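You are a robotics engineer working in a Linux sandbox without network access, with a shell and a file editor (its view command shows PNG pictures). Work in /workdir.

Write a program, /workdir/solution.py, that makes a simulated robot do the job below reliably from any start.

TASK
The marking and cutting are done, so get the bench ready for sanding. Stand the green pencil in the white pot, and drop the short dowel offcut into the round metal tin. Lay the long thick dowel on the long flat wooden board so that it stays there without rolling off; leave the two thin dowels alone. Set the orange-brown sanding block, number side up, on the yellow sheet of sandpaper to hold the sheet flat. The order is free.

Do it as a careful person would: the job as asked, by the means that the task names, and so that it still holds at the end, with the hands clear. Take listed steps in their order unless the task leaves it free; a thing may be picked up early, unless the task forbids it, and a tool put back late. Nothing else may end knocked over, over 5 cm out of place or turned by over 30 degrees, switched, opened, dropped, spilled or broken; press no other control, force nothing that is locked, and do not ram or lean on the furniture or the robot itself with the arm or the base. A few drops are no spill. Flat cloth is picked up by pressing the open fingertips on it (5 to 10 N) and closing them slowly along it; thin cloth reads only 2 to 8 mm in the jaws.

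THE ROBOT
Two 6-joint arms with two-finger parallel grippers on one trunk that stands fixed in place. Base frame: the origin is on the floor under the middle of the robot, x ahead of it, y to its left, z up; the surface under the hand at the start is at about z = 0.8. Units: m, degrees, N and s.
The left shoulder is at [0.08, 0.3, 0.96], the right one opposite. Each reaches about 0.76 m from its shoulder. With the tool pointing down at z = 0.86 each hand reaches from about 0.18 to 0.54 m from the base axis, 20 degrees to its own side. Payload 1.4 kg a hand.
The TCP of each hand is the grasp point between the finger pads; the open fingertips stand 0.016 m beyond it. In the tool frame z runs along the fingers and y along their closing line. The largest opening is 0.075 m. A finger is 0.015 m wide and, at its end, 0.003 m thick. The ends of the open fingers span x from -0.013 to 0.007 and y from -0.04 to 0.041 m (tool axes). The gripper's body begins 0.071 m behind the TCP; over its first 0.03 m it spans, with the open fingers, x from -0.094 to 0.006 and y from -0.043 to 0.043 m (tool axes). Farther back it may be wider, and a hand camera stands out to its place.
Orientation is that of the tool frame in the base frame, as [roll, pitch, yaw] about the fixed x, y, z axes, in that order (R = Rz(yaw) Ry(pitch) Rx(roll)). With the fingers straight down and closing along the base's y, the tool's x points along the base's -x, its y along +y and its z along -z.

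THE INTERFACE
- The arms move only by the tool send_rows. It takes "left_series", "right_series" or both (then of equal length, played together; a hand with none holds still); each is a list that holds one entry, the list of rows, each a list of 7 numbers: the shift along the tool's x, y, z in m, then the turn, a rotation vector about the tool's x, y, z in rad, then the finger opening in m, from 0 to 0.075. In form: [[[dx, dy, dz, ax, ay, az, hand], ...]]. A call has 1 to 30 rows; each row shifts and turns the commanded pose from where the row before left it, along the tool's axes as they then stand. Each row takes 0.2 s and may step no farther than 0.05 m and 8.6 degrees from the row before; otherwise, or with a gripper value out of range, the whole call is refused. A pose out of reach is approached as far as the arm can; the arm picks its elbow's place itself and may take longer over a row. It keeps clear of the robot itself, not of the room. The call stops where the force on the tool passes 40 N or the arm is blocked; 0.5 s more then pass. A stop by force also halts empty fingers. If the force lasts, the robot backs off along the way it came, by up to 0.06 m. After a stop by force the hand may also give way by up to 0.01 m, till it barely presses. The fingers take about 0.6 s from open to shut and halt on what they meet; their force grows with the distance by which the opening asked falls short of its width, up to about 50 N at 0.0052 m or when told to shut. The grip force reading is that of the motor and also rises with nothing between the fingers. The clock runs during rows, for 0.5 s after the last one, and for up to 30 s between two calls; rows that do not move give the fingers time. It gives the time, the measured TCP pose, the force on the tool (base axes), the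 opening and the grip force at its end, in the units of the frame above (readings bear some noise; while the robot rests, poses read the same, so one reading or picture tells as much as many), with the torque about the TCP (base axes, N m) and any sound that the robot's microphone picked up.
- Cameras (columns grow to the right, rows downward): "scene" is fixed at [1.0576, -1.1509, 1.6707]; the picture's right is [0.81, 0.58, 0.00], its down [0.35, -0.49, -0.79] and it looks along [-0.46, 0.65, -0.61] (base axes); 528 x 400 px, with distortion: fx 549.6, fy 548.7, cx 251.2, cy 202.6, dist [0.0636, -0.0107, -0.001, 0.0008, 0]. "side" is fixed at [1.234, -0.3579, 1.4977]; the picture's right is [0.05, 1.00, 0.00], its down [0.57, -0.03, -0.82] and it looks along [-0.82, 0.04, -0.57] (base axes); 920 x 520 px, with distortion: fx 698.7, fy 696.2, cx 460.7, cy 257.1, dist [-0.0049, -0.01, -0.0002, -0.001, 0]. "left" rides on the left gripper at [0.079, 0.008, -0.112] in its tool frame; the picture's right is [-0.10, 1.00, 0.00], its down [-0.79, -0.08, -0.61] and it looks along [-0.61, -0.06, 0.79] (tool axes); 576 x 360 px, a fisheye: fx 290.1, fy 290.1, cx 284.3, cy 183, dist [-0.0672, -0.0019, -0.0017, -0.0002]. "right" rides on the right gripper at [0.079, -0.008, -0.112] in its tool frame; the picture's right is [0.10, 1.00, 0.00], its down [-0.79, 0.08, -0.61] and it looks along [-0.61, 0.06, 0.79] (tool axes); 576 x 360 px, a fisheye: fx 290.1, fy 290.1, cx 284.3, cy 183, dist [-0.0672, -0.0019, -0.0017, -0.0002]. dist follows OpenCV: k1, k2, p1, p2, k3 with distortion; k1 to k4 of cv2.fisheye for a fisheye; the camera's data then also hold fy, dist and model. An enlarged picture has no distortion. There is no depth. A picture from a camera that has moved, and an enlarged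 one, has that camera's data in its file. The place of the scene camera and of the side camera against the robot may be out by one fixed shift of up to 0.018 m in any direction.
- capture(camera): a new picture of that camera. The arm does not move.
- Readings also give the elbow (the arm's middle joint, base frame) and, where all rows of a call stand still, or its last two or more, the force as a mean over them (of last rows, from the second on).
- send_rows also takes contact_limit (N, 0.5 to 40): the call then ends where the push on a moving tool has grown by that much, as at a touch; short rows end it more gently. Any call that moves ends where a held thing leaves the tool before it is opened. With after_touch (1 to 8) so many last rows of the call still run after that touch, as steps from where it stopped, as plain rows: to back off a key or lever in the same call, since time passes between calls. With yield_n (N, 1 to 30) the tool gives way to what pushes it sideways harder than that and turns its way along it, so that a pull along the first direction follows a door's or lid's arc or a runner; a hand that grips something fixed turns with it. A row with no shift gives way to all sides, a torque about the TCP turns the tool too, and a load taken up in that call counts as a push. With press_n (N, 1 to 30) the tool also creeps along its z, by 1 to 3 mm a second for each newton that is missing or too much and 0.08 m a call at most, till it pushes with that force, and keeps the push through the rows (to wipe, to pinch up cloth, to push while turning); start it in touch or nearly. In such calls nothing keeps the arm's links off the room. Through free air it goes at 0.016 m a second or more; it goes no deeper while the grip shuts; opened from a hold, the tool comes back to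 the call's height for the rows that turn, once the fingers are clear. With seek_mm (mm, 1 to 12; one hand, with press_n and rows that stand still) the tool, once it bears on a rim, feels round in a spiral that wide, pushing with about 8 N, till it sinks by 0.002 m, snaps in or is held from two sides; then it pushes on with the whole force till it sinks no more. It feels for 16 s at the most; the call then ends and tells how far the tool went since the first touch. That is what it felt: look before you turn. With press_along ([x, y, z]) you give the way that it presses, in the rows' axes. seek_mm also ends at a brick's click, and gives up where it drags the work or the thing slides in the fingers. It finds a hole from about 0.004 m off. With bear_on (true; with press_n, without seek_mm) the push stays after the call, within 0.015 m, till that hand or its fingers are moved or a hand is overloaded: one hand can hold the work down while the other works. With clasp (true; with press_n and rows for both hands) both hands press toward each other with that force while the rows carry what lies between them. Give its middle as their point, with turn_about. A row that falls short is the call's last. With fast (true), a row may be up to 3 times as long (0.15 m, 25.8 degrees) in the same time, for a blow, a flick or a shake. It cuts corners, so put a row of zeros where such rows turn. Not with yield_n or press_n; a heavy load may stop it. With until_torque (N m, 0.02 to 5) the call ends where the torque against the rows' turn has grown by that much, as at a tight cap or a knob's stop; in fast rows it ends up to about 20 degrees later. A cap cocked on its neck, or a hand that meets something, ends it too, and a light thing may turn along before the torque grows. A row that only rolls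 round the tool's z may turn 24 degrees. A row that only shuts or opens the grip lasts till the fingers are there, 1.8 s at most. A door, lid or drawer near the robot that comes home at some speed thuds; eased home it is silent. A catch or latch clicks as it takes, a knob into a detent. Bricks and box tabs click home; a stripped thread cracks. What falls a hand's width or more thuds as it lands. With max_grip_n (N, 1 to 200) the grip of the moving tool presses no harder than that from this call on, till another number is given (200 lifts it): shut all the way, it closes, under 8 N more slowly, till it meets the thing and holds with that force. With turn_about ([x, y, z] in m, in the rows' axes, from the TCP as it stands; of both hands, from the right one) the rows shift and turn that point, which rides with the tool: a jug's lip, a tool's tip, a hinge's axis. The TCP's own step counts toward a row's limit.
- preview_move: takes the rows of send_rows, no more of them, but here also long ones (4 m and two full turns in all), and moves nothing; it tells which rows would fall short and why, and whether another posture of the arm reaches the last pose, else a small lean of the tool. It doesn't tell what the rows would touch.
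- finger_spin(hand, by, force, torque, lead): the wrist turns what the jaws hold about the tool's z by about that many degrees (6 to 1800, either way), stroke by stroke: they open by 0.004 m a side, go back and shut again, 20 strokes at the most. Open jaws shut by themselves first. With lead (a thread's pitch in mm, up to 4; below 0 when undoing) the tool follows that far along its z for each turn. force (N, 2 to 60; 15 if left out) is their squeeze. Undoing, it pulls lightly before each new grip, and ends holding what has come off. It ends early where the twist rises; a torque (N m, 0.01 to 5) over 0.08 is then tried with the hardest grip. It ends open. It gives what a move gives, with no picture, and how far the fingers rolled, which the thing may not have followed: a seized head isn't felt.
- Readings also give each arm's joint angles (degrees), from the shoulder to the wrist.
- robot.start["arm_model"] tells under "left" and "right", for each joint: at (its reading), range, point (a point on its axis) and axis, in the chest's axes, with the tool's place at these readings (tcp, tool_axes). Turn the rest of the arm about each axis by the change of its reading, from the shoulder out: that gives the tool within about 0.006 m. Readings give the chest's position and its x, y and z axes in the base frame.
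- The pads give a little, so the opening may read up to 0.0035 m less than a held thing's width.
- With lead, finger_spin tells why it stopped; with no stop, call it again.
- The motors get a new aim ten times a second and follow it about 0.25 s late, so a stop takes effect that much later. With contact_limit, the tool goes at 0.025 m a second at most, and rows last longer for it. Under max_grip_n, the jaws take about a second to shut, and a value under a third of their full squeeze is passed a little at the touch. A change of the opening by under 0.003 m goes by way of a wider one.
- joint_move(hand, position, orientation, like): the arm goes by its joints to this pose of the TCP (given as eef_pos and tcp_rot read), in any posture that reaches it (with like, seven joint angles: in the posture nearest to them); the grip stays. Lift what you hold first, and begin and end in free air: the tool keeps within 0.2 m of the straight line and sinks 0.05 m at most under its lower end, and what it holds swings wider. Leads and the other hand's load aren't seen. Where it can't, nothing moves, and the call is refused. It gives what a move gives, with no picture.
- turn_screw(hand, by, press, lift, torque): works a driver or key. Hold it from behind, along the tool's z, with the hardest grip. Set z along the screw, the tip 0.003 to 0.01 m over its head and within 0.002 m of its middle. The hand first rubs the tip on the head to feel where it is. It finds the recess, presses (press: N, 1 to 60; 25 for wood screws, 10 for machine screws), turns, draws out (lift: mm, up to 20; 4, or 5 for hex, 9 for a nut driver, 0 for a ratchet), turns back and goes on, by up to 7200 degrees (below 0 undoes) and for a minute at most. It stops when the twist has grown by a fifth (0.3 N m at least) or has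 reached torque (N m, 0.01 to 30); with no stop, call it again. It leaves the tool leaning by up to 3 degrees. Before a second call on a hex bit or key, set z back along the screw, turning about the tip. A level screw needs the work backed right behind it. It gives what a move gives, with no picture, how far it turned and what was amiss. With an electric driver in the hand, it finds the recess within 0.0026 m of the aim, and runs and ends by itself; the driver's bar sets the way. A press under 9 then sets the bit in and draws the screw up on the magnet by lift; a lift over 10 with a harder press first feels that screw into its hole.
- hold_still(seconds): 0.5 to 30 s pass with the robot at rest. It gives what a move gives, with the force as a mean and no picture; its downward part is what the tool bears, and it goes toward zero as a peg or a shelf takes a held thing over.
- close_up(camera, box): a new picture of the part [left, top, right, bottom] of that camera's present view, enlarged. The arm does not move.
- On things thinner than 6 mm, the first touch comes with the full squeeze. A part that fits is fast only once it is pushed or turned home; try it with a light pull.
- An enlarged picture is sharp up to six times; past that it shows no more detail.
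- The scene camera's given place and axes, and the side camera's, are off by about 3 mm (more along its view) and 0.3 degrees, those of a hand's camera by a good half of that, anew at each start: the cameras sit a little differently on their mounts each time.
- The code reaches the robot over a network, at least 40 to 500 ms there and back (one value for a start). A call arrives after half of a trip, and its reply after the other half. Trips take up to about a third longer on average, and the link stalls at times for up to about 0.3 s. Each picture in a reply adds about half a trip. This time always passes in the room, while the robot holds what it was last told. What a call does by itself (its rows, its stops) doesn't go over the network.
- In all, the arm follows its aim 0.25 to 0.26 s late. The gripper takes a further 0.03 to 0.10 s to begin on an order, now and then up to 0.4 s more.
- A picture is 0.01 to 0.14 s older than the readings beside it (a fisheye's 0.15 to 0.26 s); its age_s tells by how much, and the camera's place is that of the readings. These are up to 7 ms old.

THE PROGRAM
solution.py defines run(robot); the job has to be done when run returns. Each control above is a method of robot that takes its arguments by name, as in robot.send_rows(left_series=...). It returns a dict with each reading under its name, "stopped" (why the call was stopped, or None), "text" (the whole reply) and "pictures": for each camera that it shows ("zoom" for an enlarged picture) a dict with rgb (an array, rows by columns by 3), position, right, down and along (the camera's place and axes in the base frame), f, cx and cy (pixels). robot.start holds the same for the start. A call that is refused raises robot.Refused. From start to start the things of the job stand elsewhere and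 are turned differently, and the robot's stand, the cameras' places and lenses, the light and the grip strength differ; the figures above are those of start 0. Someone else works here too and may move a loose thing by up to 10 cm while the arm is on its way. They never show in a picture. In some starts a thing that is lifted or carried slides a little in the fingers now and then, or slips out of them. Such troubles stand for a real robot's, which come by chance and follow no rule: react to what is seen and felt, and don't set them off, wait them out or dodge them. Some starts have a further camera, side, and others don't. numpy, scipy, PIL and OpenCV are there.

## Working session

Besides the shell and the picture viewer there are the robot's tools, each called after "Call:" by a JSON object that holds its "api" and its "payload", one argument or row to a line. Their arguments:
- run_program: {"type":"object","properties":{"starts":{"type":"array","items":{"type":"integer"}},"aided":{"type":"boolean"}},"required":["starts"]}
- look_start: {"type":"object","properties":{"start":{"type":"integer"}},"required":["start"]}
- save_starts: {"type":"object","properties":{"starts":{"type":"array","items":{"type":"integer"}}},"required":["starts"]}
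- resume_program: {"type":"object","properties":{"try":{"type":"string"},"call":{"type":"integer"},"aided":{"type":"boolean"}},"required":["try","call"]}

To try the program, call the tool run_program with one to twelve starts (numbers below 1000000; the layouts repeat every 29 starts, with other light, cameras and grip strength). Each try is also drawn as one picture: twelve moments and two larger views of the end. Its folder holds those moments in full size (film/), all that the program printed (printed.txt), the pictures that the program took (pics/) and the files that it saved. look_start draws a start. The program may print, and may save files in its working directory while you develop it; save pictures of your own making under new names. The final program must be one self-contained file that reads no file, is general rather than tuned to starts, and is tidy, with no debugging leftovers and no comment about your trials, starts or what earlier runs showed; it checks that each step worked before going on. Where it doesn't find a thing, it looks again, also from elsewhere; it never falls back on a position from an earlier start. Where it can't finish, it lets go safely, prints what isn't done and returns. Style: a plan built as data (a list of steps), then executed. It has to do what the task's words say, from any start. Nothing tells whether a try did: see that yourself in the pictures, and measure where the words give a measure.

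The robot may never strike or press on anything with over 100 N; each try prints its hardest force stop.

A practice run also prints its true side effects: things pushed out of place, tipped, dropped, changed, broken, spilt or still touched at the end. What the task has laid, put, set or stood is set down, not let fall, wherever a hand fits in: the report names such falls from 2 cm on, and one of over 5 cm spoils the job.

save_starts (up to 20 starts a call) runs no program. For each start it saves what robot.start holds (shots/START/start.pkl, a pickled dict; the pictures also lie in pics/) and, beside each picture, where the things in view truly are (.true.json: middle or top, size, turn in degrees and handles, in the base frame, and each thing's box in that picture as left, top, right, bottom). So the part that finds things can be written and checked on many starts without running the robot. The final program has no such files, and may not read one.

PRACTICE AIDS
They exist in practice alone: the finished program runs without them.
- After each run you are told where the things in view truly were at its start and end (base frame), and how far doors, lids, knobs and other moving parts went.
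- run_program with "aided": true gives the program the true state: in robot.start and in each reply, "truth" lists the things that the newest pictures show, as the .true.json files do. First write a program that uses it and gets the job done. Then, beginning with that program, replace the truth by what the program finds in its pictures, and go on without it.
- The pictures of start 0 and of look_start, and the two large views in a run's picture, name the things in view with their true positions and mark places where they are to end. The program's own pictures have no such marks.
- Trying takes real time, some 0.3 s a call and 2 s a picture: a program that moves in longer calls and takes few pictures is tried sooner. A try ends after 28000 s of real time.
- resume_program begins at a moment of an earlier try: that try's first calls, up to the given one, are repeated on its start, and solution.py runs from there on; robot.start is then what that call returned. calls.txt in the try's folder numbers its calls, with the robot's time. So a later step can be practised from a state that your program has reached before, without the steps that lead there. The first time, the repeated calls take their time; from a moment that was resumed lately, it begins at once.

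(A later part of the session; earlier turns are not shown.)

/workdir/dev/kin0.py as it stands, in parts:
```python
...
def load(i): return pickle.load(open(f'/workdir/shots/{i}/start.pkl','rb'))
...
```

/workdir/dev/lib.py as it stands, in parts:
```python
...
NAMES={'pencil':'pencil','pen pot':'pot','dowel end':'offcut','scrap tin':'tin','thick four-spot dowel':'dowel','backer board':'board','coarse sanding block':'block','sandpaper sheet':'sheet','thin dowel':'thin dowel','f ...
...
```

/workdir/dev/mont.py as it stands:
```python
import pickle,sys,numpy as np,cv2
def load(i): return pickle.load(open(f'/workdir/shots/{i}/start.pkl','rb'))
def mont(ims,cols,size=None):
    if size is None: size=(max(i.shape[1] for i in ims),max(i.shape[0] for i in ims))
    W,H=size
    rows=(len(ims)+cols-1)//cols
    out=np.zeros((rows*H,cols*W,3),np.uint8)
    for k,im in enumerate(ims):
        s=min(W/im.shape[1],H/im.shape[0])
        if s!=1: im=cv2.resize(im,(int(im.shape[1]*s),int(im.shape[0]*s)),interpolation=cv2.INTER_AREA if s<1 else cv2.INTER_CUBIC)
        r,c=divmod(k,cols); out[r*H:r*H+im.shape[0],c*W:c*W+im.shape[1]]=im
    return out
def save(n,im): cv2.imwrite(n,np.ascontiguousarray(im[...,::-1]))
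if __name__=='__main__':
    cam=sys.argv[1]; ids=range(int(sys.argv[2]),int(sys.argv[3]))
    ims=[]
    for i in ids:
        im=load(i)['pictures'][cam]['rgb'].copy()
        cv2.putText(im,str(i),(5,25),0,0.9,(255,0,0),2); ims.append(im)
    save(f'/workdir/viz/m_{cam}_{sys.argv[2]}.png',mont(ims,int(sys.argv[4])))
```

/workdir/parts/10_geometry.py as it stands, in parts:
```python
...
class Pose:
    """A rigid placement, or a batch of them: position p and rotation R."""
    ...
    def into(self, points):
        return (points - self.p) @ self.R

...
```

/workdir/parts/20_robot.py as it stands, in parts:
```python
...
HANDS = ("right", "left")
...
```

Call:
{"api": "run_program", "payload": {
  "starts": [60,63,65,66,68,69,71,72],
  "aided": true
}}

```text
start 60: the program ran to its end; ended at 317 s after 171 calls; force stops 0; side effects: none; picture: runs/007_start60/film.png
truly, at the start (base frame, m): pencil middle [0.53, -0.292, 0.804], turned -91.0 degrees; pen pot middle [0.607, -0.566, 0.85], turned -43.0 degrees; dowel end middle [0.622, -0.398, 0.815], turned 8.0 degrees; scrap tin middle [0.652, -0.274, 0.835], turned 149.0 degrees; thick four-spot dowel middle [0.45, -0.28, 0.816], turned 90.0 degrees; backer board top top [0.331, -0.282, 0.838], turned 93.0 degrees; coarse sanding block middle [0.645, 0.124, 0.816], turned -69.0 degrees; sandpaper sheet middle [0.57, -0.06, 0.8], its own corners [[0.649, -0.104, 0.8], [0.629, 0.009, 0.8], [0.491, -0.015, 0.8], [0.511, -0.129, 0.8]], 100% lying open; backer board middle [0.331, -0.282, 0.819], turned 93.0 degrees; tape measure middle [0.34, 0.37, 0.833], turned 110.0 degrees; sander switch middle [0.451, 0.557, 0.887], slid to 0.0 (shut 0.0, open 0.016); palm sander middle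 [0.415, 0.574, 0.867], turned 164.0 degrees; fine sanding block middle [0.7, 0.38, 0.816], turned 82.0 degrees; battery pack middle [0.339, 0.618, 0.885], turned 162.0 degrees; thin dowel middle [0.747, -0.19, 0.808], turned 90.0 degrees; thin dowel middle [0.786, -0.22, 0.808], turned 90.0 degrees
truly, at the end (base frame, m): pencil middle [0.6, -0.549, 0.882], turned -70.0 degrees; pen pot middle [0.607, -0.566, 0.85], turned -43.0 degrees; dowel end middle [0.672, -0.258, 0.82], turned 137.0 degrees; scrap tin middle [0.652, -0.274, 0.835], turned 149.0 degrees; thick four-spot dowel middle [0.333, -0.281, 0.854], turned 93.0 degrees; backer board top top [0.331, -0.282, 0.838], turned 93.0 degrees; coarse sanding block middle [0.568, -0.063, 0.816], turned -1.0 degrees; sandpaper sheet middle [0.57, -0.06, 0.8], its own corners [[0.649, -0.104, 0.8], [0.629, 0.009, 0.8], [0.491, -0.015, 0.8], [0.511, -0.129, 0.8]], 100% lying open; tape measure middle [0.34, 0.37, 0.833], turned 110.0 degrees; backer board middle [0.331, -0.282, 0.819], turned 93.0 degrees; sander switch middle [0.451, 0.557, 0.887], slid to 0.0 (shut 0.0, open 0.016); palm sander middle [0.415, 0.574, 0.867], turned 164.0 degrees; battery pack middle [0.339, 0.618, 0.885], turned 162.0 degrees
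truly, parts that move: sander switch slides from 0 (shut) to 16 (open) mm: 0 at the start, 0 to 0 on the way, 0 at the end; drill direction switch slides from -6 (shut) to 6 (open) mm: 6 at the start, 6 to 6 on the way, 6 at the end; drill speed switch slides from 0 (shut) to 14 (open) mm: 0 at the start, 0 to 0 on the way, 0 at the end; drill trigger slides from 0 (shut) to 10 (open) mm: -0 at the start, -0 to -0 on the way, -0 at the end; spare bar clamp release lever turns from 0 (shut) to 22 (open) degrees: -0 at the start, -0 to -0 on the way, -0 at the end; spare bar clamp trigger turns from 0 (shut) to 24 (open) degrees: -0 at the start, -0 to -0 on the way, -0 at the end
#104 JUMP left thin dowel 35

start 63: the program ran to its end; ended at 371 s after 176 calls; force stops 0; side effects: none; picture: runs/007_start63/film.png
truly, at the start (base frame, m): pencil middle [0.54, -0.43, 0.804], turned -101.0 degrees; pen pot middle [0.579, -0.671, 0.85], turned 146.0 degrees; dowel end middle [0.675, -0.527, 0.815], turned 1.0 degrees; scrap tin middle [0.65, -0.366, 0.835], turned -120.0 degrees; thick four-spot dowel middle [0.45, -0.38, 0.816], turned 90.0 degrees; backer board top top [0.331, -0.382, 0.838], turned 93.0 degrees; coarse sanding block middle [0.546, 0.065, 0.816], turned -72.0 degrees; sandpaper sheet middle [0.57, -0.16, 0.8], its own corners [[0.649, -0.204, 0.8], [0.629, -0.091, 0.8], [0.491, -0.115, 0.8], [0.511, -0.229, 0.8]], 100% lying open; tape measure middle [0.34, 0.27, 0.833], turned 110.0 degrees; sander switch middle [0.451, 0.457, 0.887], slid to 0.0 (shut 0.0, open 0.016); palm sander middle [0.415, 0.474, 0.867], turned 164.0 degrees; battery pack middle [0.339, 0.518, 0.885], turned 162.0 degrees; backer board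 middle [0.331, -0.382, 0.819], turned 93.0 degrees; fine sanding block middle [0.7, 0.28, 0.816], turned 82.0 degrees; cordless drill middle [0.399, -0.908, 0.936], turned -62.0 degrees; battery pack middle [0.398, -0.906, 0.823], turned -62.0 degrees
truly, at the end (base frame, m): pencil middle [0.588, -0.687, 0.882], turned 127.0 degrees; pen pot middle [0.579, -0.671, 0.85], turned 146.0 degrees; dowel end middle [0.634, -0.361, 0.819], turned 13.0 degrees; scrap tin middle [0.65, -0.366, 0.835], turned -120.0 degrees; thick four-spot dowel middle [0.333, -0.382, 0.854], turned 93.0 degrees; backer board top top [0.331, -0.382, 0.838], turned 93.0 degrees; coarse sanding block middle [0.556, -0.141, 0.816], turned -34.0 degrees; sandpaper sheet middle [0.566, -0.154, 0.8], its own corners [[0.642, -0.204, 0.8], [0.629, -0.089, 0.8], [0.49, -0.105, 0.8], [0.503, -0.219, 0.8]], 100% lying open; tape measure middle [0.34, 0.27, 0.833], turned 110.0 degrees; backer board middle [0.331, -0.382, 0.819], turned 93.0 degrees; sander switch middle [0.451, 0.457, 0.887], slid to 0.0 (shut 0.0, open 0.016); battery pack middle [0.339, 0.518, 0.885], turned 162.0 degrees; palm sander middle [0.415, 0.474, 0.867], turned 164.0 degrees
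truly, parts that move: sander switch slides from 0 (shut) to 16 (open) mm: 0 at the start, 0 to 0 on the way, 0 at the end; drill direction switch slides from -6 (shut) to 6 (open) mm: 6 at the start, 6 to 6 on the way, 6 at the end; drill speed switch slides from 0 (shut) to 14 (open) mm: 0 at the start, 0 to 0 on the way, 0 at the end; drill trigger slides from 0 (shut) to 10 (open) mm: -0 at the start, -0 to -0 on the way, -0 at the end; spare bar clamp release lever turns from 0 (shut) to 22 (open) degrees: -0 at the start, -0 to -0 on the way, -0 at the end
#51 JUMP right offcut 70 
TROUBLE drop the offcut into the tin: the offcut cannot be gripped where it is
#55 JUMP scene offcut 70 
#119 JUMP left block 16 left
#123 JUMP left pencil 23 
#124 JUMP scene pencil 22 
#152 JUMP right pencil 68 right
#153 JUMP scene pencil 69 right

start 65: the program ran to its end; ended at 323 s after 153 calls; force stops 0; side effects: none; picture: runs/007_start65/film.png
truly, at the start (base frame, m): pencil middle [0.484, -0.411, 0.804], turned 74.0 degrees; pen pot middle [0.549, -0.708, 0.85], turned 169.0 degrees; dowel end middle [0.536, -0.529, 0.815], turned 25.0 degrees; scrap tin middle [0.593, -0.436, 0.835], turned 179.0 degrees; thick four-spot dowel middle [0.4, -0.43, 0.816], turned 90.0 degrees; backer board top top [0.281, -0.432, 0.838], turned 93.0 degrees; coarse sanding block middle [0.496, 0.008, 0.816], turned 11.0 degrees; sandpaper sheet middle [0.52, -0.21, 0.8], its own corners [[0.599, -0.254, 0.8], [0.579, -0.141, 0.8], [0.441, -0.165, 0.8], [0.461, -0.279, 0.8]], 100% lying open; sander switch middle [0.401, 0.407, 0.887], slid to 0.0 (shut 0.0, open 0.016); palm sander middle [0.365, 0.424, 0.867], turned 164.0 degrees; tape measure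 middle [0.29, 0.22, 0.833], turned 110.0 degrees; battery pack middle [0.289, 0.468, 0.885], turned 162.0 degrees; backer board middle [0.281, -0.432, 0.819], turned 93.0 degrees; fine sanding block middle [0.65, 0.23, 0.816], turned 82.0 degrees; cordless drill middle [0.349, -0.958, 0.936], turned -62.0 degrees; battery pack middle [0.348, -0.956, 0.823], turned -62.0 degrees
truly, at the end (base frame, m): pencil middle [0.563, -0.719, 0.882], turned 146.0 degrees; pen pot middle [0.549, -0.708, 0.85], turned 169.0 degrees; dowel end middle [0.597, -0.462, 0.819], turned 33.0 degrees; scrap tin middle [0.593, -0.436, 0.835], turned 179.0 degrees; thick four-spot dowel middle [0.282, -0.424, 0.854], turned 93.0 degrees; backer board top top [0.281, -0.432, 0.838], turned 93.0 degrees; coarse sanding block middle [0.58, -0.216, 0.816], turned -9.0 degrees; sandpaper sheet middle [0.523, -0.212, 0.8], its own corners [[0.603, -0.254, 0.8], [0.579, -0.141, 0.8], [0.442, -0.171, 0.8], [0.466, -0.283, 0.8]], 100% lying open; sander switch middle [0.401, 0.407, 0.887], slid to 0.0 (shut 0.0, open 0.016); tape measure middle [0.29, 0.22, 0.833], turned 110.0 degrees; palm sander middle [0.365, 0.424, 0.867], turned 164.0 degrees; backer board middle [0.281, -0.432, 0.819], turned 93.0 degrees; fine sanding block middle [0.65, 0.23, 0.816], turned 82.0 degrees
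truly, parts that move: sander switch slides from 0 (shut) to 16 (open) mm: 0 at the start, 0 to 0 on the way, 0 at the end; drill direction switch slides from -6 (shut) to 6 (open) mm: 6 at the start, 6 to 6 on the way, 6 at the end; drill speed switch slides from 0 (shut) to 14 (open) mm: 0 at the start, 0 to 0 on the way, 0 at the end; drill trigger slides from 0 (shut) to 10 (open) mm: -0 at the start, -0 to -0 on the way, -0 at the end; spare bar clamp release lever turns from 0 (shut) to 22 (open) degrees: -0 at the start, -0 to -0 on the way, -0 at the end; drill chuck turns from 0 (shut) to 360 (open) degrees: 0 at the start, 0 to 0 on the way, 0 at the end; spare bar clamp trigger turns from 0 (shut) to 24 (open) degrees: -0 at the start, -0 to -0 on the way, -0 at the end
#135 JUMP side block 59

start 66: the program ran to its end; ended at 311 s after 163 calls; force stops 0; side effects: none; picture: runs/007_start66/film.png
truly, at the start (base frame, m): pencil middle [0.51, -0.346, 0.804], turned -74.0 degrees; pen pot middle [0.648, -0.613, 0.85], turned 61.0 degrees; dowel end middle [0.661, -0.405, 0.815], turned 97.0 degrees; scrap tin middle [0.616, -0.257, 0.835], turned -21.0 degrees; thick four-spot dowel middle [0.45, -0.33, 0.816], turned 90.0 degrees; backer board top top [0.331, -0.332, 0.838], turned 93.0 degrees; coarse sanding block middle [0.582, 0.129, 0.816], turned 102.0 degrees; sandpaper sheet middle [0.57, -0.11, 0.8], its own corners [[0.649, -0.154, 0.8], [0.629, -0.041, 0.8], [0.491, -0.065, 0.8], [0.511, -0.179, 0.8]], 100% lying open; tape measure middle [0.34, 0.32, 0.833], turned 110.0 degrees; sander switch middle [0.451, 0.507, 0.887], slid to 0.0 (shut 0.0, open 0.016); palm sander middle [0.415, 0.524, 0.867], turned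 164.0 degrees; battery pack middle [0.339, 0.568, 0.885], turned 162.0 degrees; cordless drill middle [0.399, -0.858, 0.936], turned -62.0 degrees; battery pack middle [0.398, -0.856, 0.823], turned -62.0 degrees; fine sanding block middle [0.7, 0.33, 0.816], turned 82.0 degrees; drill direction switch middle [0.401, -0.85, 0.962], slid to 0.006 (shut -0.006, open 0.006)
truly, at the end (base frame, m): pencil middle [0.649, -0.617, 0.895], turned -79.0 degrees; pen pot middle [0.648, -0.613, 0.85], turned 61.0 degrees; dowel end middle [0.59, -0.252, 0.819], turned 61.0 degrees; scrap tin middle [0.616, -0.257, 0.835], turned -21.0 degrees; thick four-spot dowel middle [0.332, -0.332, 0.854], turned 93.0 degrees; backer board top top [0.331, -0.332, 0.838], turned 93.0 degrees; coarse sanding block middle [0.57, -0.114, 0.816], turned 159.0 degrees; sandpaper sheet middle [0.57, -0.111, 0.8], its own corners [[0.649, -0.155, 0.8], [0.628, -0.042, 0.8], [0.49, -0.067, 0.801], [0.511, -0.18, 0.8]], 100% lying open; tape measure middle [0.34, 0.32, 0.833], turned 110.0 degrees; backer board middle [0.331, -0.332, 0.819], turned 93.0 degrees; sander switch middle [0.451, 0.507, 0.887], slid to 0.0 (shut 0.0, open 0.016); battery pack middle [0.339, 0.568, 0.885], turned 162.0 degrees; palm sander middle [0.415, 0.524, 0.867], turned 164.0 degrees
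truly, parts that move: sander switch slides from 0 (shut) to 16 (open) mm: 0 at the start, 0 to 0 on the way, 0 at the end; drill direction switch slides from -6 (shut) to 6 (open) mm: 6 at the start, 6 to 6 on the way, 6 at the end; drill trigger slides from 0 (shut) to 10 (open) mm: -0 at the start, -0 to -0 on the way, -0 at the end; spare bar clamp release lever turns from 0 (shut) to 22 (open) degrees: -0 at the start, -0 to -0 on the way, -0 at the end; drill speed switch slides from 0 (shut) to 14 (open) mm: 0 at the start, 0 to 0 on the way, 0 at the end; spare bar clamp trigger turns from 0 (shut) to 24 (open) degrees: -0 at the start, -0 to -0 on the way, -0 at the end; spare bar clamp sliding jaw slides from 0 (shut) to 155 (open) mm: 35 at the start, 35 to 35 on the way, 35 at the end
#120 JUMP scene pencil 12

start 68: the program ran to its end; ended at 349 s after 200 calls; force stops 0; side effects: none; picture: runs/007_start68/film.png
truly, at the start (base frame, m): pencil middle [0.536, -0.406, 0.804], turned 81.0 degrees; pen pot middle [0.602, -0.611, 0.85], turned 47.0 degrees; dowel end middle [0.635, -0.515, 0.815], turned -63.0 degrees; scrap tin middle [0.631, -0.3, 0.835], turned 73.0 degrees; thick four-spot dowel middle [0.45, -0.38, 0.816], turned 90.0 degrees; backer board top top [0.331, -0.382, 0.838], turned 93.0 degrees; coarse sanding block middle [0.564, -0.007, 0.816], turned -18.0 degrees; sandpaper sheet middle [0.57, -0.16, 0.8], its own corners [[0.649, -0.204, 0.8], [0.629, -0.091, 0.8], [0.491, -0.115, 0.8], [0.511, -0.229, 0.8]], 100% lying open; tape measure middle [0.34, 0.27, 0.833], turned 110.0 degrees; sander switch middle [0.451, 0.457, 0.887], slid to 0.0 (shut 0.0, open 0.016); palm sander middle [0.415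, 0.474, 0.867], turned 164.0 degrees; battery pack middle [0.339, 0.518, 0.885], turned 162.0 degrees; backer board middle [0.331, -0.382, 0.819], turned 93.0 degrees; fine sanding block middle [0.7, 0.28, 0.816], turned 82.0 degrees; cordless drill middle [0.399, -0.908, 0.936], turned -62.0 degrees; battery pack middle [0.398, -0.906, 0.823], turned -62.0 degrees
truly, at the end (base frame, m): pencil middle [0.586, -0.602, 0.882], turned -35.0 degrees; pen pot middle [0.602, -0.611, 0.85], turned 47.0 degrees; dowel end middle [0.606, -0.306, 0.819], turned 125.0 degrees; scrap tin middle [0.631, -0.3, 0.835], turned 73.0 degrees; thick four-spot dowel middle [0.333, -0.383, 0.854], turned 93.0 degrees; backer board top top [0.331, -0.382, 0.838], turned 93.0 degrees; coarse sanding block middle [0.549, -0.164, 0.816], turned 11.0 degrees; sandpaper sheet middle [0.544, -0.164, 0.8], its own corners [[0.624, -0.208, 0.8], [0.602, -0.095, 0.8], [0.465, -0.121, 0.801], [0.486, -0.234, 0.8]], 100% lying open; tape measure middle [0.34, 0.27, 0.833], turned 110.0 degrees; backer board middle [0.331, -0.382, 0.819], turned 93.0 degrees; sander switch middle [0.451, 0.457, 0.887], slid to 0.0 (shut 0.0, open 0.016); battery pack middle [0.339, 0.518, 0.885], turned 162.0 degrees; palm sander middle [0.415, 0.474, 0.867], turned 164.0 degrees
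truly, parts that move: sander switch slides from 0 (shut) to 16 (open) mm: 0 at the start, 0 to 0 on the way, 0 at the end; drill direction switch slides from -6 (shut) to 6 (open) mm: 6 at the start, 6 to 6 on the way, 6 at the end; drill speed switch slides from 0 (shut) to 14 (open) mm: 0 at the start, 0 to 0 on the way, 0 at the end; drill trigger slides from 0 (shut) to 10 (open) mm: -0 at the start, -0 to -0 on the way, -0 at the end; spare bar clamp release lever turns from 0 (shut) to 22 (open) degrees: -0 at the start, -0 to -0 on the way, -0 at the end
TROUBLE drop the offcut into the tin: the fingers do not get down round the offcut
#177 JUMP right pencil 80 right
#179 JUMP side pencil 83 right

start 69: the program ran to its end; ended at 349 s after 180 calls; force stops 0; side effects: coarse sanding block was let fall 3 cm into its place; picture: runs/007_start69/film.png
truly, at the start (base frame, m): pencil middle [0.592, -0.512, 0.804], turned 3.0 degrees; pen pot middle [0.637, -0.647, 0.85], turned 115.0 degrees; dowel end middle [0.543, -0.434, 0.815], turned -131.0 degrees; scrap tin middle [0.648, -0.328, 0.835], turned 84.0 degrees; thick four-spot dowel middle [0.433, -0.406, 0.816], turned 91.0 degrees; backer board top top [0.331, -0.382, 0.838], turned 93.0 degrees; coarse sanding block middle [0.578, 0.034, 0.816], turned 52.0 degrees; sandpaper sheet middle [0.57, -0.16, 0.8], its own corners [[0.649, -0.204, 0.8], [0.629, -0.091, 0.8], [0.491, -0.115, 0.8], [0.511, -0.229, 0.8]], 100% lying open; tape measure middle [0.34, 0.27, 0.833], turned 110.0 degrees; sander switch middle [0.451, 0.457, 0.887], slid to 0.0 (shut 0.0, open 0.016); palm sander middle [0.415, 0.474, 0.867], turned 164.0 degrees; battery pack middle [0.339, 0.518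, 0.885], turned 162.0 degrees; backer board middle [0.331, -0.382, 0.819], turned 93.0 degrees; fine sanding block middle [0.7, 0.28, 0.816], turned 82.0 degrees; cordless drill middle [0.399, -0.908, 0.936], turned -62.0 degrees; battery pack middle [0.398, -0.906, 0.823], turned -62.0 degrees
truly, at the end (base frame, m): pencil middle [0.651, -0.659, 0.883], turned -44.0 degrees; pen pot middle [0.637, -0.647, 0.85], turned 115.0 degrees; dowel end middle [0.634, -0.313, 0.82], turned -135.0 degrees; scrap tin middle [0.648, -0.328, 0.835], turned 84.0 degrees; thick four-spot dowel middle [0.332, -0.381, 0.854], turned 93.0 degrees; backer board top top [0.331, -0.382, 0.838], turned 93.0 degrees; coarse sanding block middle [0.586, -0.156, 0.816], turned 14.0 degrees; sandpaper sheet middle [0.569, -0.159, 0.8], its own corners [[0.648, -0.204, 0.8], [0.628, -0.09, 0.8], [0.49, -0.115, 0.801], [0.511, -0.228, 0.8]], 100% lying open; tape measure middle [0.34, 0.27, 0.833], turned 110.0 degrees; backer board middle [0.331, -0.382, 0.819], turned 93.0 degrees; sander switch middle [0.451, 0.457, 0.887], slid to 0.0 (shut 0.0, open 0.016); battery pack middle [0.339, 0.518, 0.885], turned 162.0 degrees; palm sander middle [0.415, 0.474, 0.867], turned 164.0 degrees
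truly, parts that move: sander switch slides from 0 (shut) to 16 (open) mm: 0 at the start, 0 to 0 on the way, 0 at the end; drill direction switch slides from -6 (shut) to 6 (open) mm: 6 at the start, 6 to 6 on the way, 6 at the end; drill speed switch slides from 0 (shut) to 14 (open) mm: 0 at the start, 0 to 0 on the way, 0 at the end; spare bar clamp release lever turns from 0 (shut) to 22 (open) degrees: -0 at the start, -0 to -0 on the way, -0 at the end; spare bar clamp trigger turns from 0 (shut) to 24 (open) degrees: -0 at the start, -0 to -0 on the way, -0 at the end
#103 JUMP right block 55 right
#121 JUMP right pencil 73 
#147 JUMP right pencil 36 right
#148 JUMP scene pencil 40 right
#151 JUMP right pencil 17 right
#152 JUMP scene pencil 26 right
#155 JUMP right pencil 18 right

start 71: the program ran to its end; ended at 321 s after 178 calls; force stops 0; side effects: none; picture: runs/007_start71/film.png
truly, at the start (base frame, m): pencil middle [0.625, -0.399, 0.804], turned 178.0 degrees; pen pot middle [0.557, -0.606, 0.85], turned 57.0 degrees; dowel end middle [0.601, -0.457, 0.815], turned 34.0 degrees; scrap tin middle [0.632, -0.298, 0.835], turned -98.0 degrees; thick four-spot dowel middle [0.45, -0.38, 0.816], turned 90.0 degrees; backer board top top [0.331, -0.382, 0.838], turned 93.0 degrees; coarse sanding block middle [0.566, 0.094, 0.816], turned 31.0 degrees; sandpaper sheet middle [0.57, -0.16, 0.8], its own corners [[0.649, -0.204, 0.8], [0.629, -0.091, 0.8], [0.491, -0.115, 0.8], [0.511, -0.229, 0.8]], 100% lying open; tape measure middle [0.34, 0.27, 0.833], turned 110.0 degrees; sander switch middle [0.451, 0.457, 0.887], slid to 0.0 (shut 0.0, open 0.016); palm sander middle [0.415, 0.474, 0.867], turned 164.0 degrees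; battery pack middle [0.339, 0.518, 0.885], turned 162.0 degrees; backer board middle [0.331, -0.382, 0.819], turned 93.0 degrees; fine sanding block middle [0.7, 0.28, 0.816], turned 82.0 degrees; cordless drill middle [0.399, -0.908, 0.936], turned -62.0 degrees; battery pack middle [0.398, -0.906, 0.823], turned -62.0 degrees
truly, at the end (base frame, m): pencil middle [0.571, -0.617, 0.882], turned 147.0 degrees; pen pot middle [0.557, -0.606, 0.85], turned 57.0 degrees; dowel end middle [0.601, -0.457, 0.815], turned 34.0 degrees; scrap tin middle [0.632, -0.298, 0.835], turned -98.0 degrees; thick four-spot dowel middle [0.332, -0.383, 0.854], turned 93.0 degrees; backer board top top [0.331, -0.382, 0.838], turned 93.0 degrees; coarse sanding block middle [0.569, -0.161, 0.816], turned 10.0 degrees; sandpaper sheet middle [0.57, -0.16, 0.8], its own corners [[0.649, -0.205, 0.8], [0.629, -0.091, 0.8], [0.491, -0.115, 0.801], [0.511, -0.229, 0.8]], 100% lying open; tape measure middle [0.34, 0.27, 0.833], turned 110.0 degrees; backer board middle [0.331, -0.382, 0.819], turned 93.0 degrees; sander switch middle [0.451, 0.457, 0.887], slid to 0.0 (shut 0.0, open 0.016); battery pack middle [0.339, 0.518, 0.885], turned 162.0 degrees; palm sander middle [0.415, 0.474, 0.867], turned 164.0 degrees
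truly, parts that move: sander switch slides from 0 (shut) to 16 (open) mm: 0 at the start, 0 to 0 on the way, 0 at the end; drill direction switch slides from -6 (shut) to 6 (open) mm: 6 at the start, 6 to 6 on the way, 6 at the end; drill speed switch slides from 0 (shut) to 14 (open) mm: 0 at the start, 0 to 0 on the way, 0 at the end; drill trigger slides from 0 (shut) to 10 (open) mm: -0 at the start, -0 to -0 on the way, -0 at the end
TROUBLE drop the offcut into the tin: the offcut cannot be gripped where it is
TROUBLE drop the offcut into the tin: the offcut cannot be gripped where it is
TROUBLE drop the offcut into the tin: the offcut cannot be gripped where it is
#59 JUMP scene block 64 
#122 JUMP scene pencil 19 right
TROUBLE stand the pencil in the pot: the pot cannot be reached with the pencil
#126 JUMP scene pencil 19 right
TROUBLE stand the pencil in the pot: the pencil slipped out of the fingers
#128 JUMP scene pencil 128 
#131 JUMP right pencil 66 
#155 JUMP side pencil 63 right
#173 JUMP right block 87 
#175 JUMP right block 64

start 72: the program ran to its end; ended at 343 s after 168 calls; force stops 0; side effects: none; picture: runs/007_start72/film.png
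truly, at the start (base frame, m): pencil middle [0.47, -0.36, 0.804], turned 90.0 degrees; pen pot middle [0.512, -0.566, 0.85], turned -136.0 degrees; dowel end middle [0.525, -0.43, 0.815], turned 0.0 degrees; scrap tin middle [0.567, -0.325, 0.835], turned 74.0 degrees; thick four-spot dowel middle [0.4, -0.33, 0.816], turned 90.0 degrees; backer board top top [0.281, -0.332, 0.838], turned 93.0 degrees; coarse sanding block middle [0.511, 0.041, 0.816], turned 148.0 degrees; sandpaper sheet middle [0.52, -0.11, 0.8], its own corners [[0.599, -0.154, 0.8], [0.579, -0.041, 0.8], [0.441, -0.065, 0.8], [0.461, -0.179, 0.8]], 100% lying open; tape measure middle [0.29, 0.32, 0.833], turned 110.0 degrees; sander switch middle [0.401, 0.507, 0.887], slid to 0.0 (shut 0.0, open 0.016); palm sander middle [0.365, 0.524, 0.867], turned 164.0 degrees; fine sanding block middle [0.65, 0.33, 0.816], turned 82.0 degrees; cordless drill middle [0.349, -0.858, 0.936], turned -62.0 degrees; drill direction switch middle [0.351, -0.85, 0.962], slid to 0.006 (shut -0.006, open 0.006); battery pack middle [0.348, -0.856, 0.823], turned -62.0 degrees; drill trigger middle [0.356, -0.872, 0.95], slid to -0.0 (shut 0.0, open 0.01)
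truly, at the end (base frame, m): pencil middle [0.523, -0.579, 0.883], turned 136.0 degrees; pen pot middle [0.512, -0.566, 0.85], turned -136.0 degrees; dowel end middle [0.574, -0.35, 0.819], turned 42.0 degrees; scrap tin middle [0.567, -0.325, 0.835], turned 74.0 degrees; thick four-spot dowel middle [0.283, -0.331, 0.854], turned 93.0 degrees; backer board top top [0.281, -0.332, 0.838], turned 93.0 degrees; coarse sanding block middle [0.525, -0.11, 0.816], turned 170.0 degrees; sandpaper sheet middle [0.521, -0.11, 0.8], its own corners [[0.599, -0.155, 0.8], [0.58, -0.041, 0.8], [0.442, -0.065, 0.801], [0.462, -0.179, 0.8]], 100% lying open; tape measure middle [0.29, 0.32, 0.833], turned 110.0 degrees; backer board middle [0.281, -0.332, 0.819], turned 93.0 degrees; sander switch middle [0.401, 0.507, 0.887], slid to 0.0 (shut 0.0, open 0.016); palm sander middle [0.365, 0.524, 0.867], turned 164.0 degrees; battery pack middle [0.289, 0.568, 0.885], turned 162.0 degrees; fine sanding block middle [0.65, 0.33, 0.816], turned 82.0 degrees
truly, parts that move: sander switch slides from 0 (shut) to 16 (open) mm: 0 at the start, 0 to 0 on the way, 0 at the end; drill direction switch slides from -6 (shut) to 6 (open) mm: 6 at the start, 6 to 6 on the way, 6 at the end; drill trigger slides from 0 (shut) to 10 (open) mm: -0 at the start, -0 to -0 on the way, -0 at the end; drill speed switch slides from 0 (shut) to 14 (open) mm: 0 at the start, 0 to 0 on the way, 0 at the end
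#144 JUMP right pencil 68 right
#145 JUMP scene pencil 73 right
```

```bash
cd /workdir; show(){ awk -v a=$2 -v b=$3 '{n=substr($1,2)+0; if($1!~/^#/||(n>=a&&n<=b))print}' runs/$1/trace.txt | cut -c1-175; }; show 007_start69 92 124; echo; show 007_start65 108 136
```

```text
#96 settle x6 to [559.7   9.3 850.8] err [0.5 1.2 4.3] first [-0.4  0.7  3.9] lead [1.8 2.4 2. ] F [1.1 0.3 0.1]
#97 settle x1 to [561.9  12.1 834.4] err [-0.3  0.   1.1] first [-0.3  0.   1.1] lead [ 0.8  1.9 -5.7] F [-6.1 -4.4  0.6]
#98 settle x1 to [563.7  14.3 821.3] err [1.  0.5 0.1] first [1.  0.5 0.1] lead [-0.   1.3 -5.7] F [-5.3 -3.9  1. ]
#99 jaws 0 -> 62.8 grip 58.4 moved [ 0.5  0.5 -0.2]
#101 t203 right 0.5s --00--79--- moved [] | block in hand [-16.3  -0.8  15.4] ax 30 w 62.8
#102 travel right to [ 546.7 -164.4  849.3] err [-4.6  0.1 -7.4]
#103 JUMP right block 55 right
#103 t208 right 0.6s --31-867--- moved ['block'] block[-19.5  -6.2 -24. ] | block in hand [12.1 -1.1 26.1] ax 58 w 62.8
#104 t208 scene 1.0s 9899892998- moved [] block[-19.3  -6.1 -24. ] | block in hand [12.1 -1.1 26.1] ax 58 w 62.8
#105 t208 side 1.0s 9999492990- moved [] block[-19.3  -5.2 -24. ] | block in hand [12.1 -1.1 26.1] ax 58 w 62.8
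#106 travel right to [ 552.4 -163.2  868.4] err [-4.8 -1.2 -6.2]
#107 t216 right 0.8s --90-233-0- moved [] block[ -7.8  -0.6 -32.3] | block in hand [12.1 -1.1 26.1] ax 58 w 62.8
#108 t216 scene 0.9s 9899891998- moved [] block[ -7.7  -0.6 -32.3] | block in hand [12.1 -1.1 26.1] ax 58 w 62.8
#109 t216 side 1.2s 9998490990- moved [] block[ -7.7  -0.6 -31.3] | block in hand [12.1 -1.1 26.1] ax 58 w 62.8
#110 settle x1 to [ 552.6 -163.3  868.4] err [ 0.1 -0.2 -0.9] first [ 0.1 -0.2 -0.9] lead [ 8.3  2.7 12.4] F [-1.1 -0.9 -2.2]
#111 settle x1 to [ 552.6 -163.3  850.4] err [-2.2 -1.1  0.2] first [-2.2 -1.1  0.2] lead [ 3.7  2.  -0.4] F [ 0.6 -0.6  1.2]
#112 settle x1 to [ 552.6 -163.3  840.4] err [-0.5  1.3  0.4] first [-0.5  1.3  0.4] lead [ 4.   1.4 -0.9] F [ 0.5 -0.9  1.8]
#113 t225 right 0.7s --09-327-0- moved [] block[ -7.9   0.  -33.4] | block in hand [12.1 -1.1 26.1] ax 58 w 62.8
#114 jaws 69 -> 69.0 grip 0.1 moved [2.4 0.8 2.7]
#115 jaws 75 -> 74.1 grip 0.1 moved [0.3 0.1 0.4]
#117 t234 right 0.7s --91-873-0- moved [] block[-4.3 -2.6  0.5]
#118 t234 scene 0.9s 9899894998- moved [] block[-4.8 -2.2  0.5]
#119 jaws 24 -> 24.4 grip 0.1 moved [0.  0.3 0.5]
#120 travel right to [ 537.9 -516.1  858.4] err [-0.3 -1.5  1. ]
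#121 JUMP right pencil 73 
#121 t243 right 0.9s --74679990- moved ['pencil']
#122 jaws 24 -> 24.4 grip 0.0 moved [-0.2  0.  -0.3]
#123 travel right to [ 554.8 -497.5  859. ] err [-1.8 -1.  -0.6]
#124 t248 right 0.7s --8468989-- moved [] block[-4.7 -1.9  0.5]

#108 t216 side 0.9s 99999979--- moved [] pencil[ 0.4  5.2 -0.1] | block in hand [-19.4  -0.2   9.3] ax 15 w 63.0
#109 settle x1 to [ 485.6 -218.1  848.1] err [0.7 0.5 0.1] first [0.7 0.5 0.1] lead [ 6.4 -0.7 11.9] F [-1.2  0.9 -1.9]
#110 settle x1 to [ 485.6 -218.1  830.1] err [-0.7 -0.2  1.5] first [-0.7 -0.2  1.5] lead [ 0.9 -1.6 -2.2] F [-1.8  0.4  0.1]
#111 settle x1 to [ 485.6 -218.1  820.1] err [0.8 0.  0.6] first [0.8 0.  0.6] lead [ 0.1 -1.6 -2.7] F [ 0.  -0.3  1.8]
#112 t225 right 0.4s --8--86998- moved [] pencil[ 0.3  5.2 -0.1] | block in hand [-19.6  -0.2   9.6] ax 15 w 63.0
#113 jaws 69 -> 68.8 grip 0.0 moved [ 0.8  0.1 -0.8]
#114 jaws 75 -> 72.7 grip 0.1 moved [ 0.1 -0.1 -0.1]
#116 t235 right 1.0s --96-92999- moved ['sheet'] block[-59.9   5.5   0.5]
#117 t235 scene 1.1s 999989379-- moved [] block[-59.7   5.5   0.5]
#118 jaws 24 -> 24.1 grip 0.1 moved [0.3 0.  0.7]
#119 travel right to [ 460.8 -449.   857.9] err [-3.6  2.5 -2.9]
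#120 t247 right 0.6s 9998-8--9-- moved [] block[-59.7   5.5   0.5]
#122 settle x2 to [ 461.  -449.3  840.7] err [-1.7  0.8 -0.7] first [ 2.9 -0.8  0.3] lead [-2.7 -1.2 -1.3] F [ 1.4 -0.8  0.8]
#123 t251 right 0.7s 9677-9--9-- moved [] block[-59.8   5.6   0.5]
#125 settle x2 to [ 461.  -449.2  834.3] err [ 1.1 -0.4 -0.1] first [ 1.4 -1.2  1.1] lead [-2.1 -0.9 -2.5] F [ 2.4 -1.1  0.7]
#126 settle x1 to [ 461.  -449.2  823.5] err [ 0.1 -0.4  1.2] first [ 0.1 -0.4  1.2] lead [-3.  -0.3 -5.7] F [-0.2  0.4  1.8]
#127 settle x1 to [ 461.  -449.2  814.9] err [-0.7 -0.1  0.7] first [-0.7 -0.1  0.7] lead [-2.3  0.3 -6.2] F [0.9 0.1 2.6]
#128 jaws 0 -> 6.1 grip 50.1 moved [-1.   0.7  0. ]
#130 t262 right 0.6s 9887-9--9-- moved [] block[-59.8   5.6   0.5] | pencil in hand [40.3 -0.4 11.5] ax -0 w 6.1
#132 travel right to [ 527.1 -707.6 1063.4] err [-0.8  1.1 -3.6]
#133 t274 right 0.5s --------5-- moved [] block[-59.5   6.4   0.5] | pencil in hand [40.3 -0.7 11.5] ax -0 w 6.1
#134 t274 scene 0.8s 999989689-- moved [] block[-48.7  19.6   0.5] | pencil in hand [40.3 -0.6 11.1] ax -0 w 6.1
#135 JUMP side block 59 
#135 t274 side 1.8s 999999999-- moved ['block'] | pencil in hand [40.3 -0.5 11.3] ax -0 w 6.1
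#136 settle x1 to [ 527.3 -707.8 1063.3] err [ 0.5 -0.3 -0.9] first [ 0.5 -0.3 -0.9] lead [ 1.  -3.8  3.7] F [-3.4  3.1  0.1]
```

```bash
cd /workdir && python3 - <<'EOF'
import sys; sys.path.insert(0,'dev')
import cv2
from mont import mont,save
ims=[cv2.imread(f'runs/007_start{r}/v{n:03d}.jpg')[...,::-1] for r,n in [(69,101),(69,103),(69,107),(69,121),(69,124),(65,112),(65,116),(65,117),(65,135)]]
save('viz/a.png',mont(ims,3,(512,320)))
EOF
```

```text
(no output)
```

View /workdir/viz/a.png

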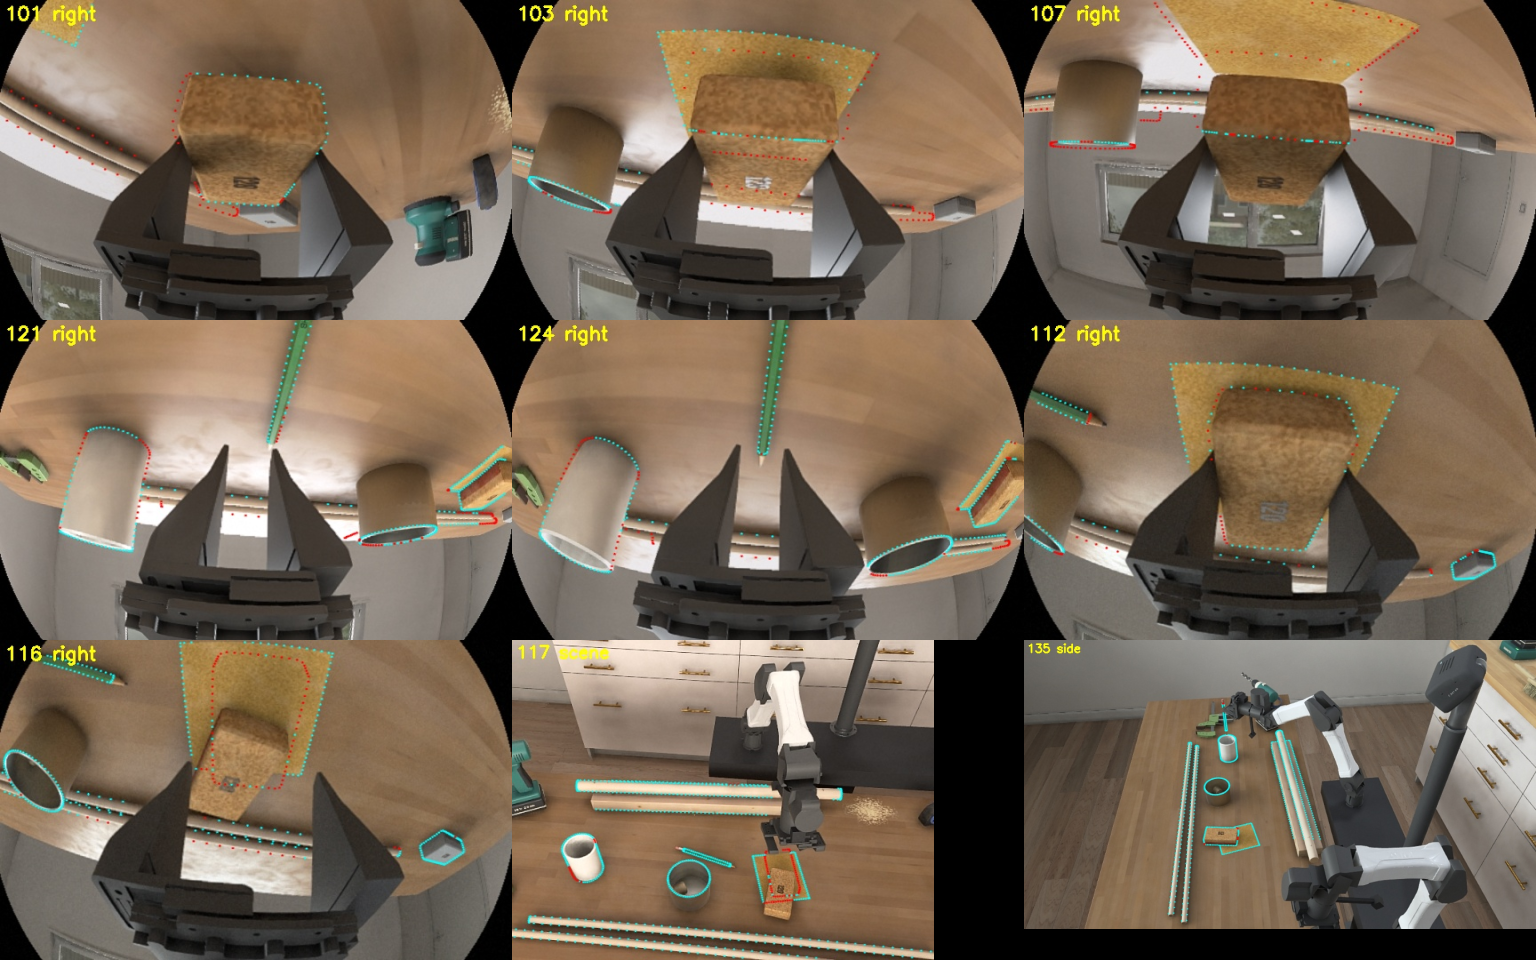

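```bash
cd /workdir && cat > dev/tr.py <<'EOF'
# truth changes over a run: python dev/tr.py RUN  (things not in a hand: jumps; things in a hand: pose in the read tool frame)
from lib import *
L=pickle.load(open(glob.glob('/workdir/runs/'+sys.argv[1]+'*')[0]+'/log.pkl','rb'))
last={};n=0;keys=set()
for e in L:
    if e[0]=='look': continue
    n+=e[0]!='start'; r=e[2]
    for t in r.get('truth',[]):
        nm=NAMES.get(t['name'])
        if not nm or 'thin' in nm: continue
        c=np.array(t['centre']); y=t.get('yaw') or 0
        if nm in last and (np.linalg.norm(c-last[nm][0])>.003) and (len(sys.argv)<3 or nm in sys.argv[2]):
            h=min(HANDS,key=lambda h:np.linalg.norm(r[h+'_eef_pos']-c)); T=Pose(r[h+'_eef_pos'],Rotation.from_euler('xyz',r[h+'_tcp_rot'],degrees=True).as_matrix())
            print(f"#{last[nm][2]}-{n} t{r['t']:.0f} {e[0][:4]} {nm} by {(c-last[nm][0])*1e3} yaw {last[nm][1]}>{y} z{c[2]} | in {h} {T.into(c)*1e3} w{r[h+'_width']*1e3:.0f}")
        last[nm]=c,y,n
EOF
export OPENBLAS_NUM_THREADS=1; python3 dev/tr.py 007_start65 block,sheet; echo; python3 dev/tr.py 007_start68 block,sheet,offcut;  python3 - <<'EOF'
import pickle
L=pickle.load(open('/workdir/runs/007_start65/log.pkl','rb'))
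L=[e for e in L if e[0]!='look']
for n in (113,114,115): print(n,list(L[n][2].keys())[-6:],L[n][2]['text'][:900].replace('\n','; '))
EOF
```

```text
#102-103 t211 send block by [-6. -4. 29.] yaw 11.0>11.0 z0.845 | in right [-17.4  -6.   13.5] w63
#104-105 t216 send block by [  25. -213.   -7.] yaw 11.0>10.0 z0.838 | in right [-17.2  -0.4  10.8] w63
#108-109 t221 send block by [ 5. -1.  7.] yaw 10.0>10.0 z0.845 | in right [-17.5  -0.6  10.7] w63
#109-110 t223 send block by [ -1.   0. -16.] yaw 10.0>10.0 z0.829 | in right [-18.3  -0.   10.2] w63
#110-111 t225 send block by [  1.   0. -11.] yaw 10.0>10.0 z0.818 | in right [-17.8  -0.3  10.1] w63
#112-113 t229 send block by [60. -8. -2.] yaw 10.0>-9.0 z0.816 | in right [-71.7 -18.6  28.1] w69
#112-113 t229 send sheet by [ 3. -2.  0.] yaw 0>0 z0.8 | in right [-14.1  -4.5  27.1] w69

#97-98 t176 send offcut by [-13.   6.  27.] yaw -63.0>-63.0 z0.842 | in right [6.2 0.8 6.7] w30
#99-100 t183 send offcut by [  0. 201.  70.] yaw -63.0>3.0 z0.912 | in right [ 3.2 -1.2  6.5] w30
#103-104 t187 send offcut by [ 6.  1. 18.] yaw 3.0>3.0 z0.93 | in right [ 3.2 -0.3  6.4] w30
#104-105 t189 send offcut by [ -4.   1. -23.] yaw 3.0>3.0 z0.907 | in right [ 2.3 -0.4  6.7] w30
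#105-106 t190 send offcut by [ 3.  0. 18.] yaw 3.0>3.0 z0.925 | in right [ 2.6 -0.   7.2] w30
#106-107 t191 send offcut by [ -4.   0. -16.] yaw 3.0>3.0 z0.909 | in right [2.5 0.1 6.8] w30
#107-108 t193 send offcut by [ 4.  0. 18.] yaw 3.0>3.0 z0.927 | in right [2.4 1.6 7.4] w30
#108-109 t194 send offcut by [ -3.  -1. -15.] yaw 3.0>3.0 z0.912 | in right [ 2.8 -0.5  5.9] w30
#109-110 t196 send offcut by [  5.   1. -35.] yaw 3.0>3.0 z0.877 | in right [ 2.7 -0.8  6.1] w30
#110-111 t198 send offcut by [  2.   1. -13.] yaw 3.0>3.0 z0.864 | in right [ 3.  -0.2  6.7] w30
#114-115 t204 send offcut by [-26.  -1. -47.] yaw 3.0>125.0 z0.819 | in right [50.2  5.9 32.8] w37
#137-138 t238 send block by [-1. -3.  0.] yaw -17.0>-17.0 z0.816 | in right [-15.6  -7.   24.6] w63
#138-139 t239 send block by [-9. -2. 20.] yaw -17.0>-17.0 z0.836 | in right [-15.1  -7.2  25.5] w63
#140-141 t244 send block by [   8. -148.    4.] yaw -17.0>10.0 z0.84 | in right [-12.   -1.   21.7] w63
#144-145 t248 send block by [6. 2. 9.] yaw 10.0>11.0 z0.849 | in right [-12.   -1.2  22.6] w63
#145-146 t250 send block by [ -3.  -3. -15.] yaw 11.0>10.0 z0.834 | in right [-12.9  -1.8  21.7] w63
#146-147 t251 send block by [ 2.  1. -6.] yaw 10.0>10.0 z0.828 | in right [-12.5  -3.1  22.5] w63
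#147-148 t252 send block by [-1.  0. -7.] yaw 10.0>10.0 z0.821 | in right [-12.8  -3.   21.8] w63
#149-150 t256 send block by [-17.  -3.  -5.] yaw 10.0>11.0 z0.816 | in right [ 6.5 -3.4 16.4] w69
#149-150 t256 send sheet by [-26.  -4.   0.] yaw 0>0 z0.8 | in right [19.2 -2.7 27.3] w69
113 ['right_elbow', "right joints allow a turn about the tool's z of", 'chest position', 'chest axes', 'truth', 'pictures'] t: 229.1; left_eef_pos: [0.3113, 0.3002, 1.0596]; left_tcp_rot: [179.8, 14.7, -179.9]; left_force: [0.0, 0.6, -0.9]; left_mean force: [0.41, -0.03, 0.13]; left_ft_torque: [0.01, -0.01, -0.02]; left_width: 0.0749; left_grasp_force: 0.1; left_joint angles: [0.0, -5.7, 0.0, 90.8, 80.2, 90.2, 0.1]; left_elbow: [0.054, 0.3, 1.2229]; right_eef_pos: [0.5011, -0.2112, 0.8218]; right_tcp_rot: [-179.6, 17.0, -169.7]; right_force: [-2.3, -0.6, 1.0]; right_mean force: [-1.77, -0.15, 0.59]; right_ft_torque: [0.03, -0.03, -0.02]; right_width: 0.0688; right_grasp_force: 0.0; right_joint angles: [11.5, 39.9, 0.0, 86.7, 36.4, 90.7, 1.1]; right_elbow: [0.246, -0.262, 1.1621]; right joints allow a turn about the tool's z of: [120.0, -120.0]; chest position: [0.0002, -0.0, 0.9601]; chest axes: [[1.0, 0.0, 0.0], [0.0, 1.0, 0.0], [0.0, 0.0, 1.0]]
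114 ['right_elbow', "right joints allow a turn about the tool's z of", 'chest position', 'chest axes', 'truth', 'pictures'] t: 231.7; left_eef_pos: [0.3113, 0.3002, 1.0597]; left_tcp_rot: [179.8, 14.7, -179.9]; left_force: [-0.1, -0.3, 0.3]; left_mean force: [0.48, 0.09, 0.0]; left_ft_torque: [-0.06, -0.02, 0.01]; left_width: 0.0749; left_grasp_force: 0.1; left_joint angles: [0.0, -5.7, 0.0, 90.8, 80.2, 90.2, 0.1]; left_elbow: [0.054, 0.3, 1.2229]; right_eef_pos: [0.5012, -0.2113, 0.8217]; right_tcp_rot: [-179.6, 17.0, -169.7]; right_force: [-1.2, -0.7, 0.7]; right_mean force: [-2.31, -0.33, 0.56]; right_ft_torque: [0.01, -0.03, 0.0]; right_width: 0.0727; right_grasp_force: 0.1; right_joint angles: [11.5, 40.0, 0.0, 86.7, 36.4, 90.7, 1.1]; right_elbow: [0.246, -0.262, 1.1621]; right joints allow a turn about the tool's z of: [120.0, -120.0]; chest position: [0.0002, -0.0, 0.9601]; chest axes: [[1.0, 0.0, 0.0], [0.0, 1.0, 0.0], [0.0, 0.0, 1.0]]
115 ['right_elbow', "right joints allow a turn about the tool's z of", 'chest position', 'chest axes', 'truth', 'pictures'] t: 234.6; left_eef_pos: [0.3113, 0.3002, 1.0597]; left_tcp_rot: [179.8, 14.7, -179.9]; left_force: [0.4, 0.0, 0.5]; left_ft_torque: [0.05, -0.02, -0.02]; left_width: 0.0749; left_grasp_force: 0.2; left_joint angles: [0.0, -5.7, 0.0, 90.8, 80.2, 90.2, 0.1]; left_elbow: [0.054, 0.3, 1.2229]; right_eef_pos: [0.5016, -0.2116, 0.9027]; right_tcp_rot: [-179.7, 17.1, -169.7]; right_force: [0.2, 0.5, -2.3]; right_ft_torque: [0.0, -0.01, -0.03]; right_width: 0.0727; right_grasp_force: 0.1; right_joint angles: [11.4, 35.0, 0.0, 75.7, 52.2, 90.6, 1.1]; right_elbow: [0.228, -0.2659, 1.1758]; right joints allow a turn about the tool's z of: [120.0, -120.0]; chest position: [0.0002, -0.0, 0.9601]; chest axes: [[1.0, 0.0, 0.0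], [0.0, 1.0, 0.0], [0.0, 0.0, 1.0]]
```

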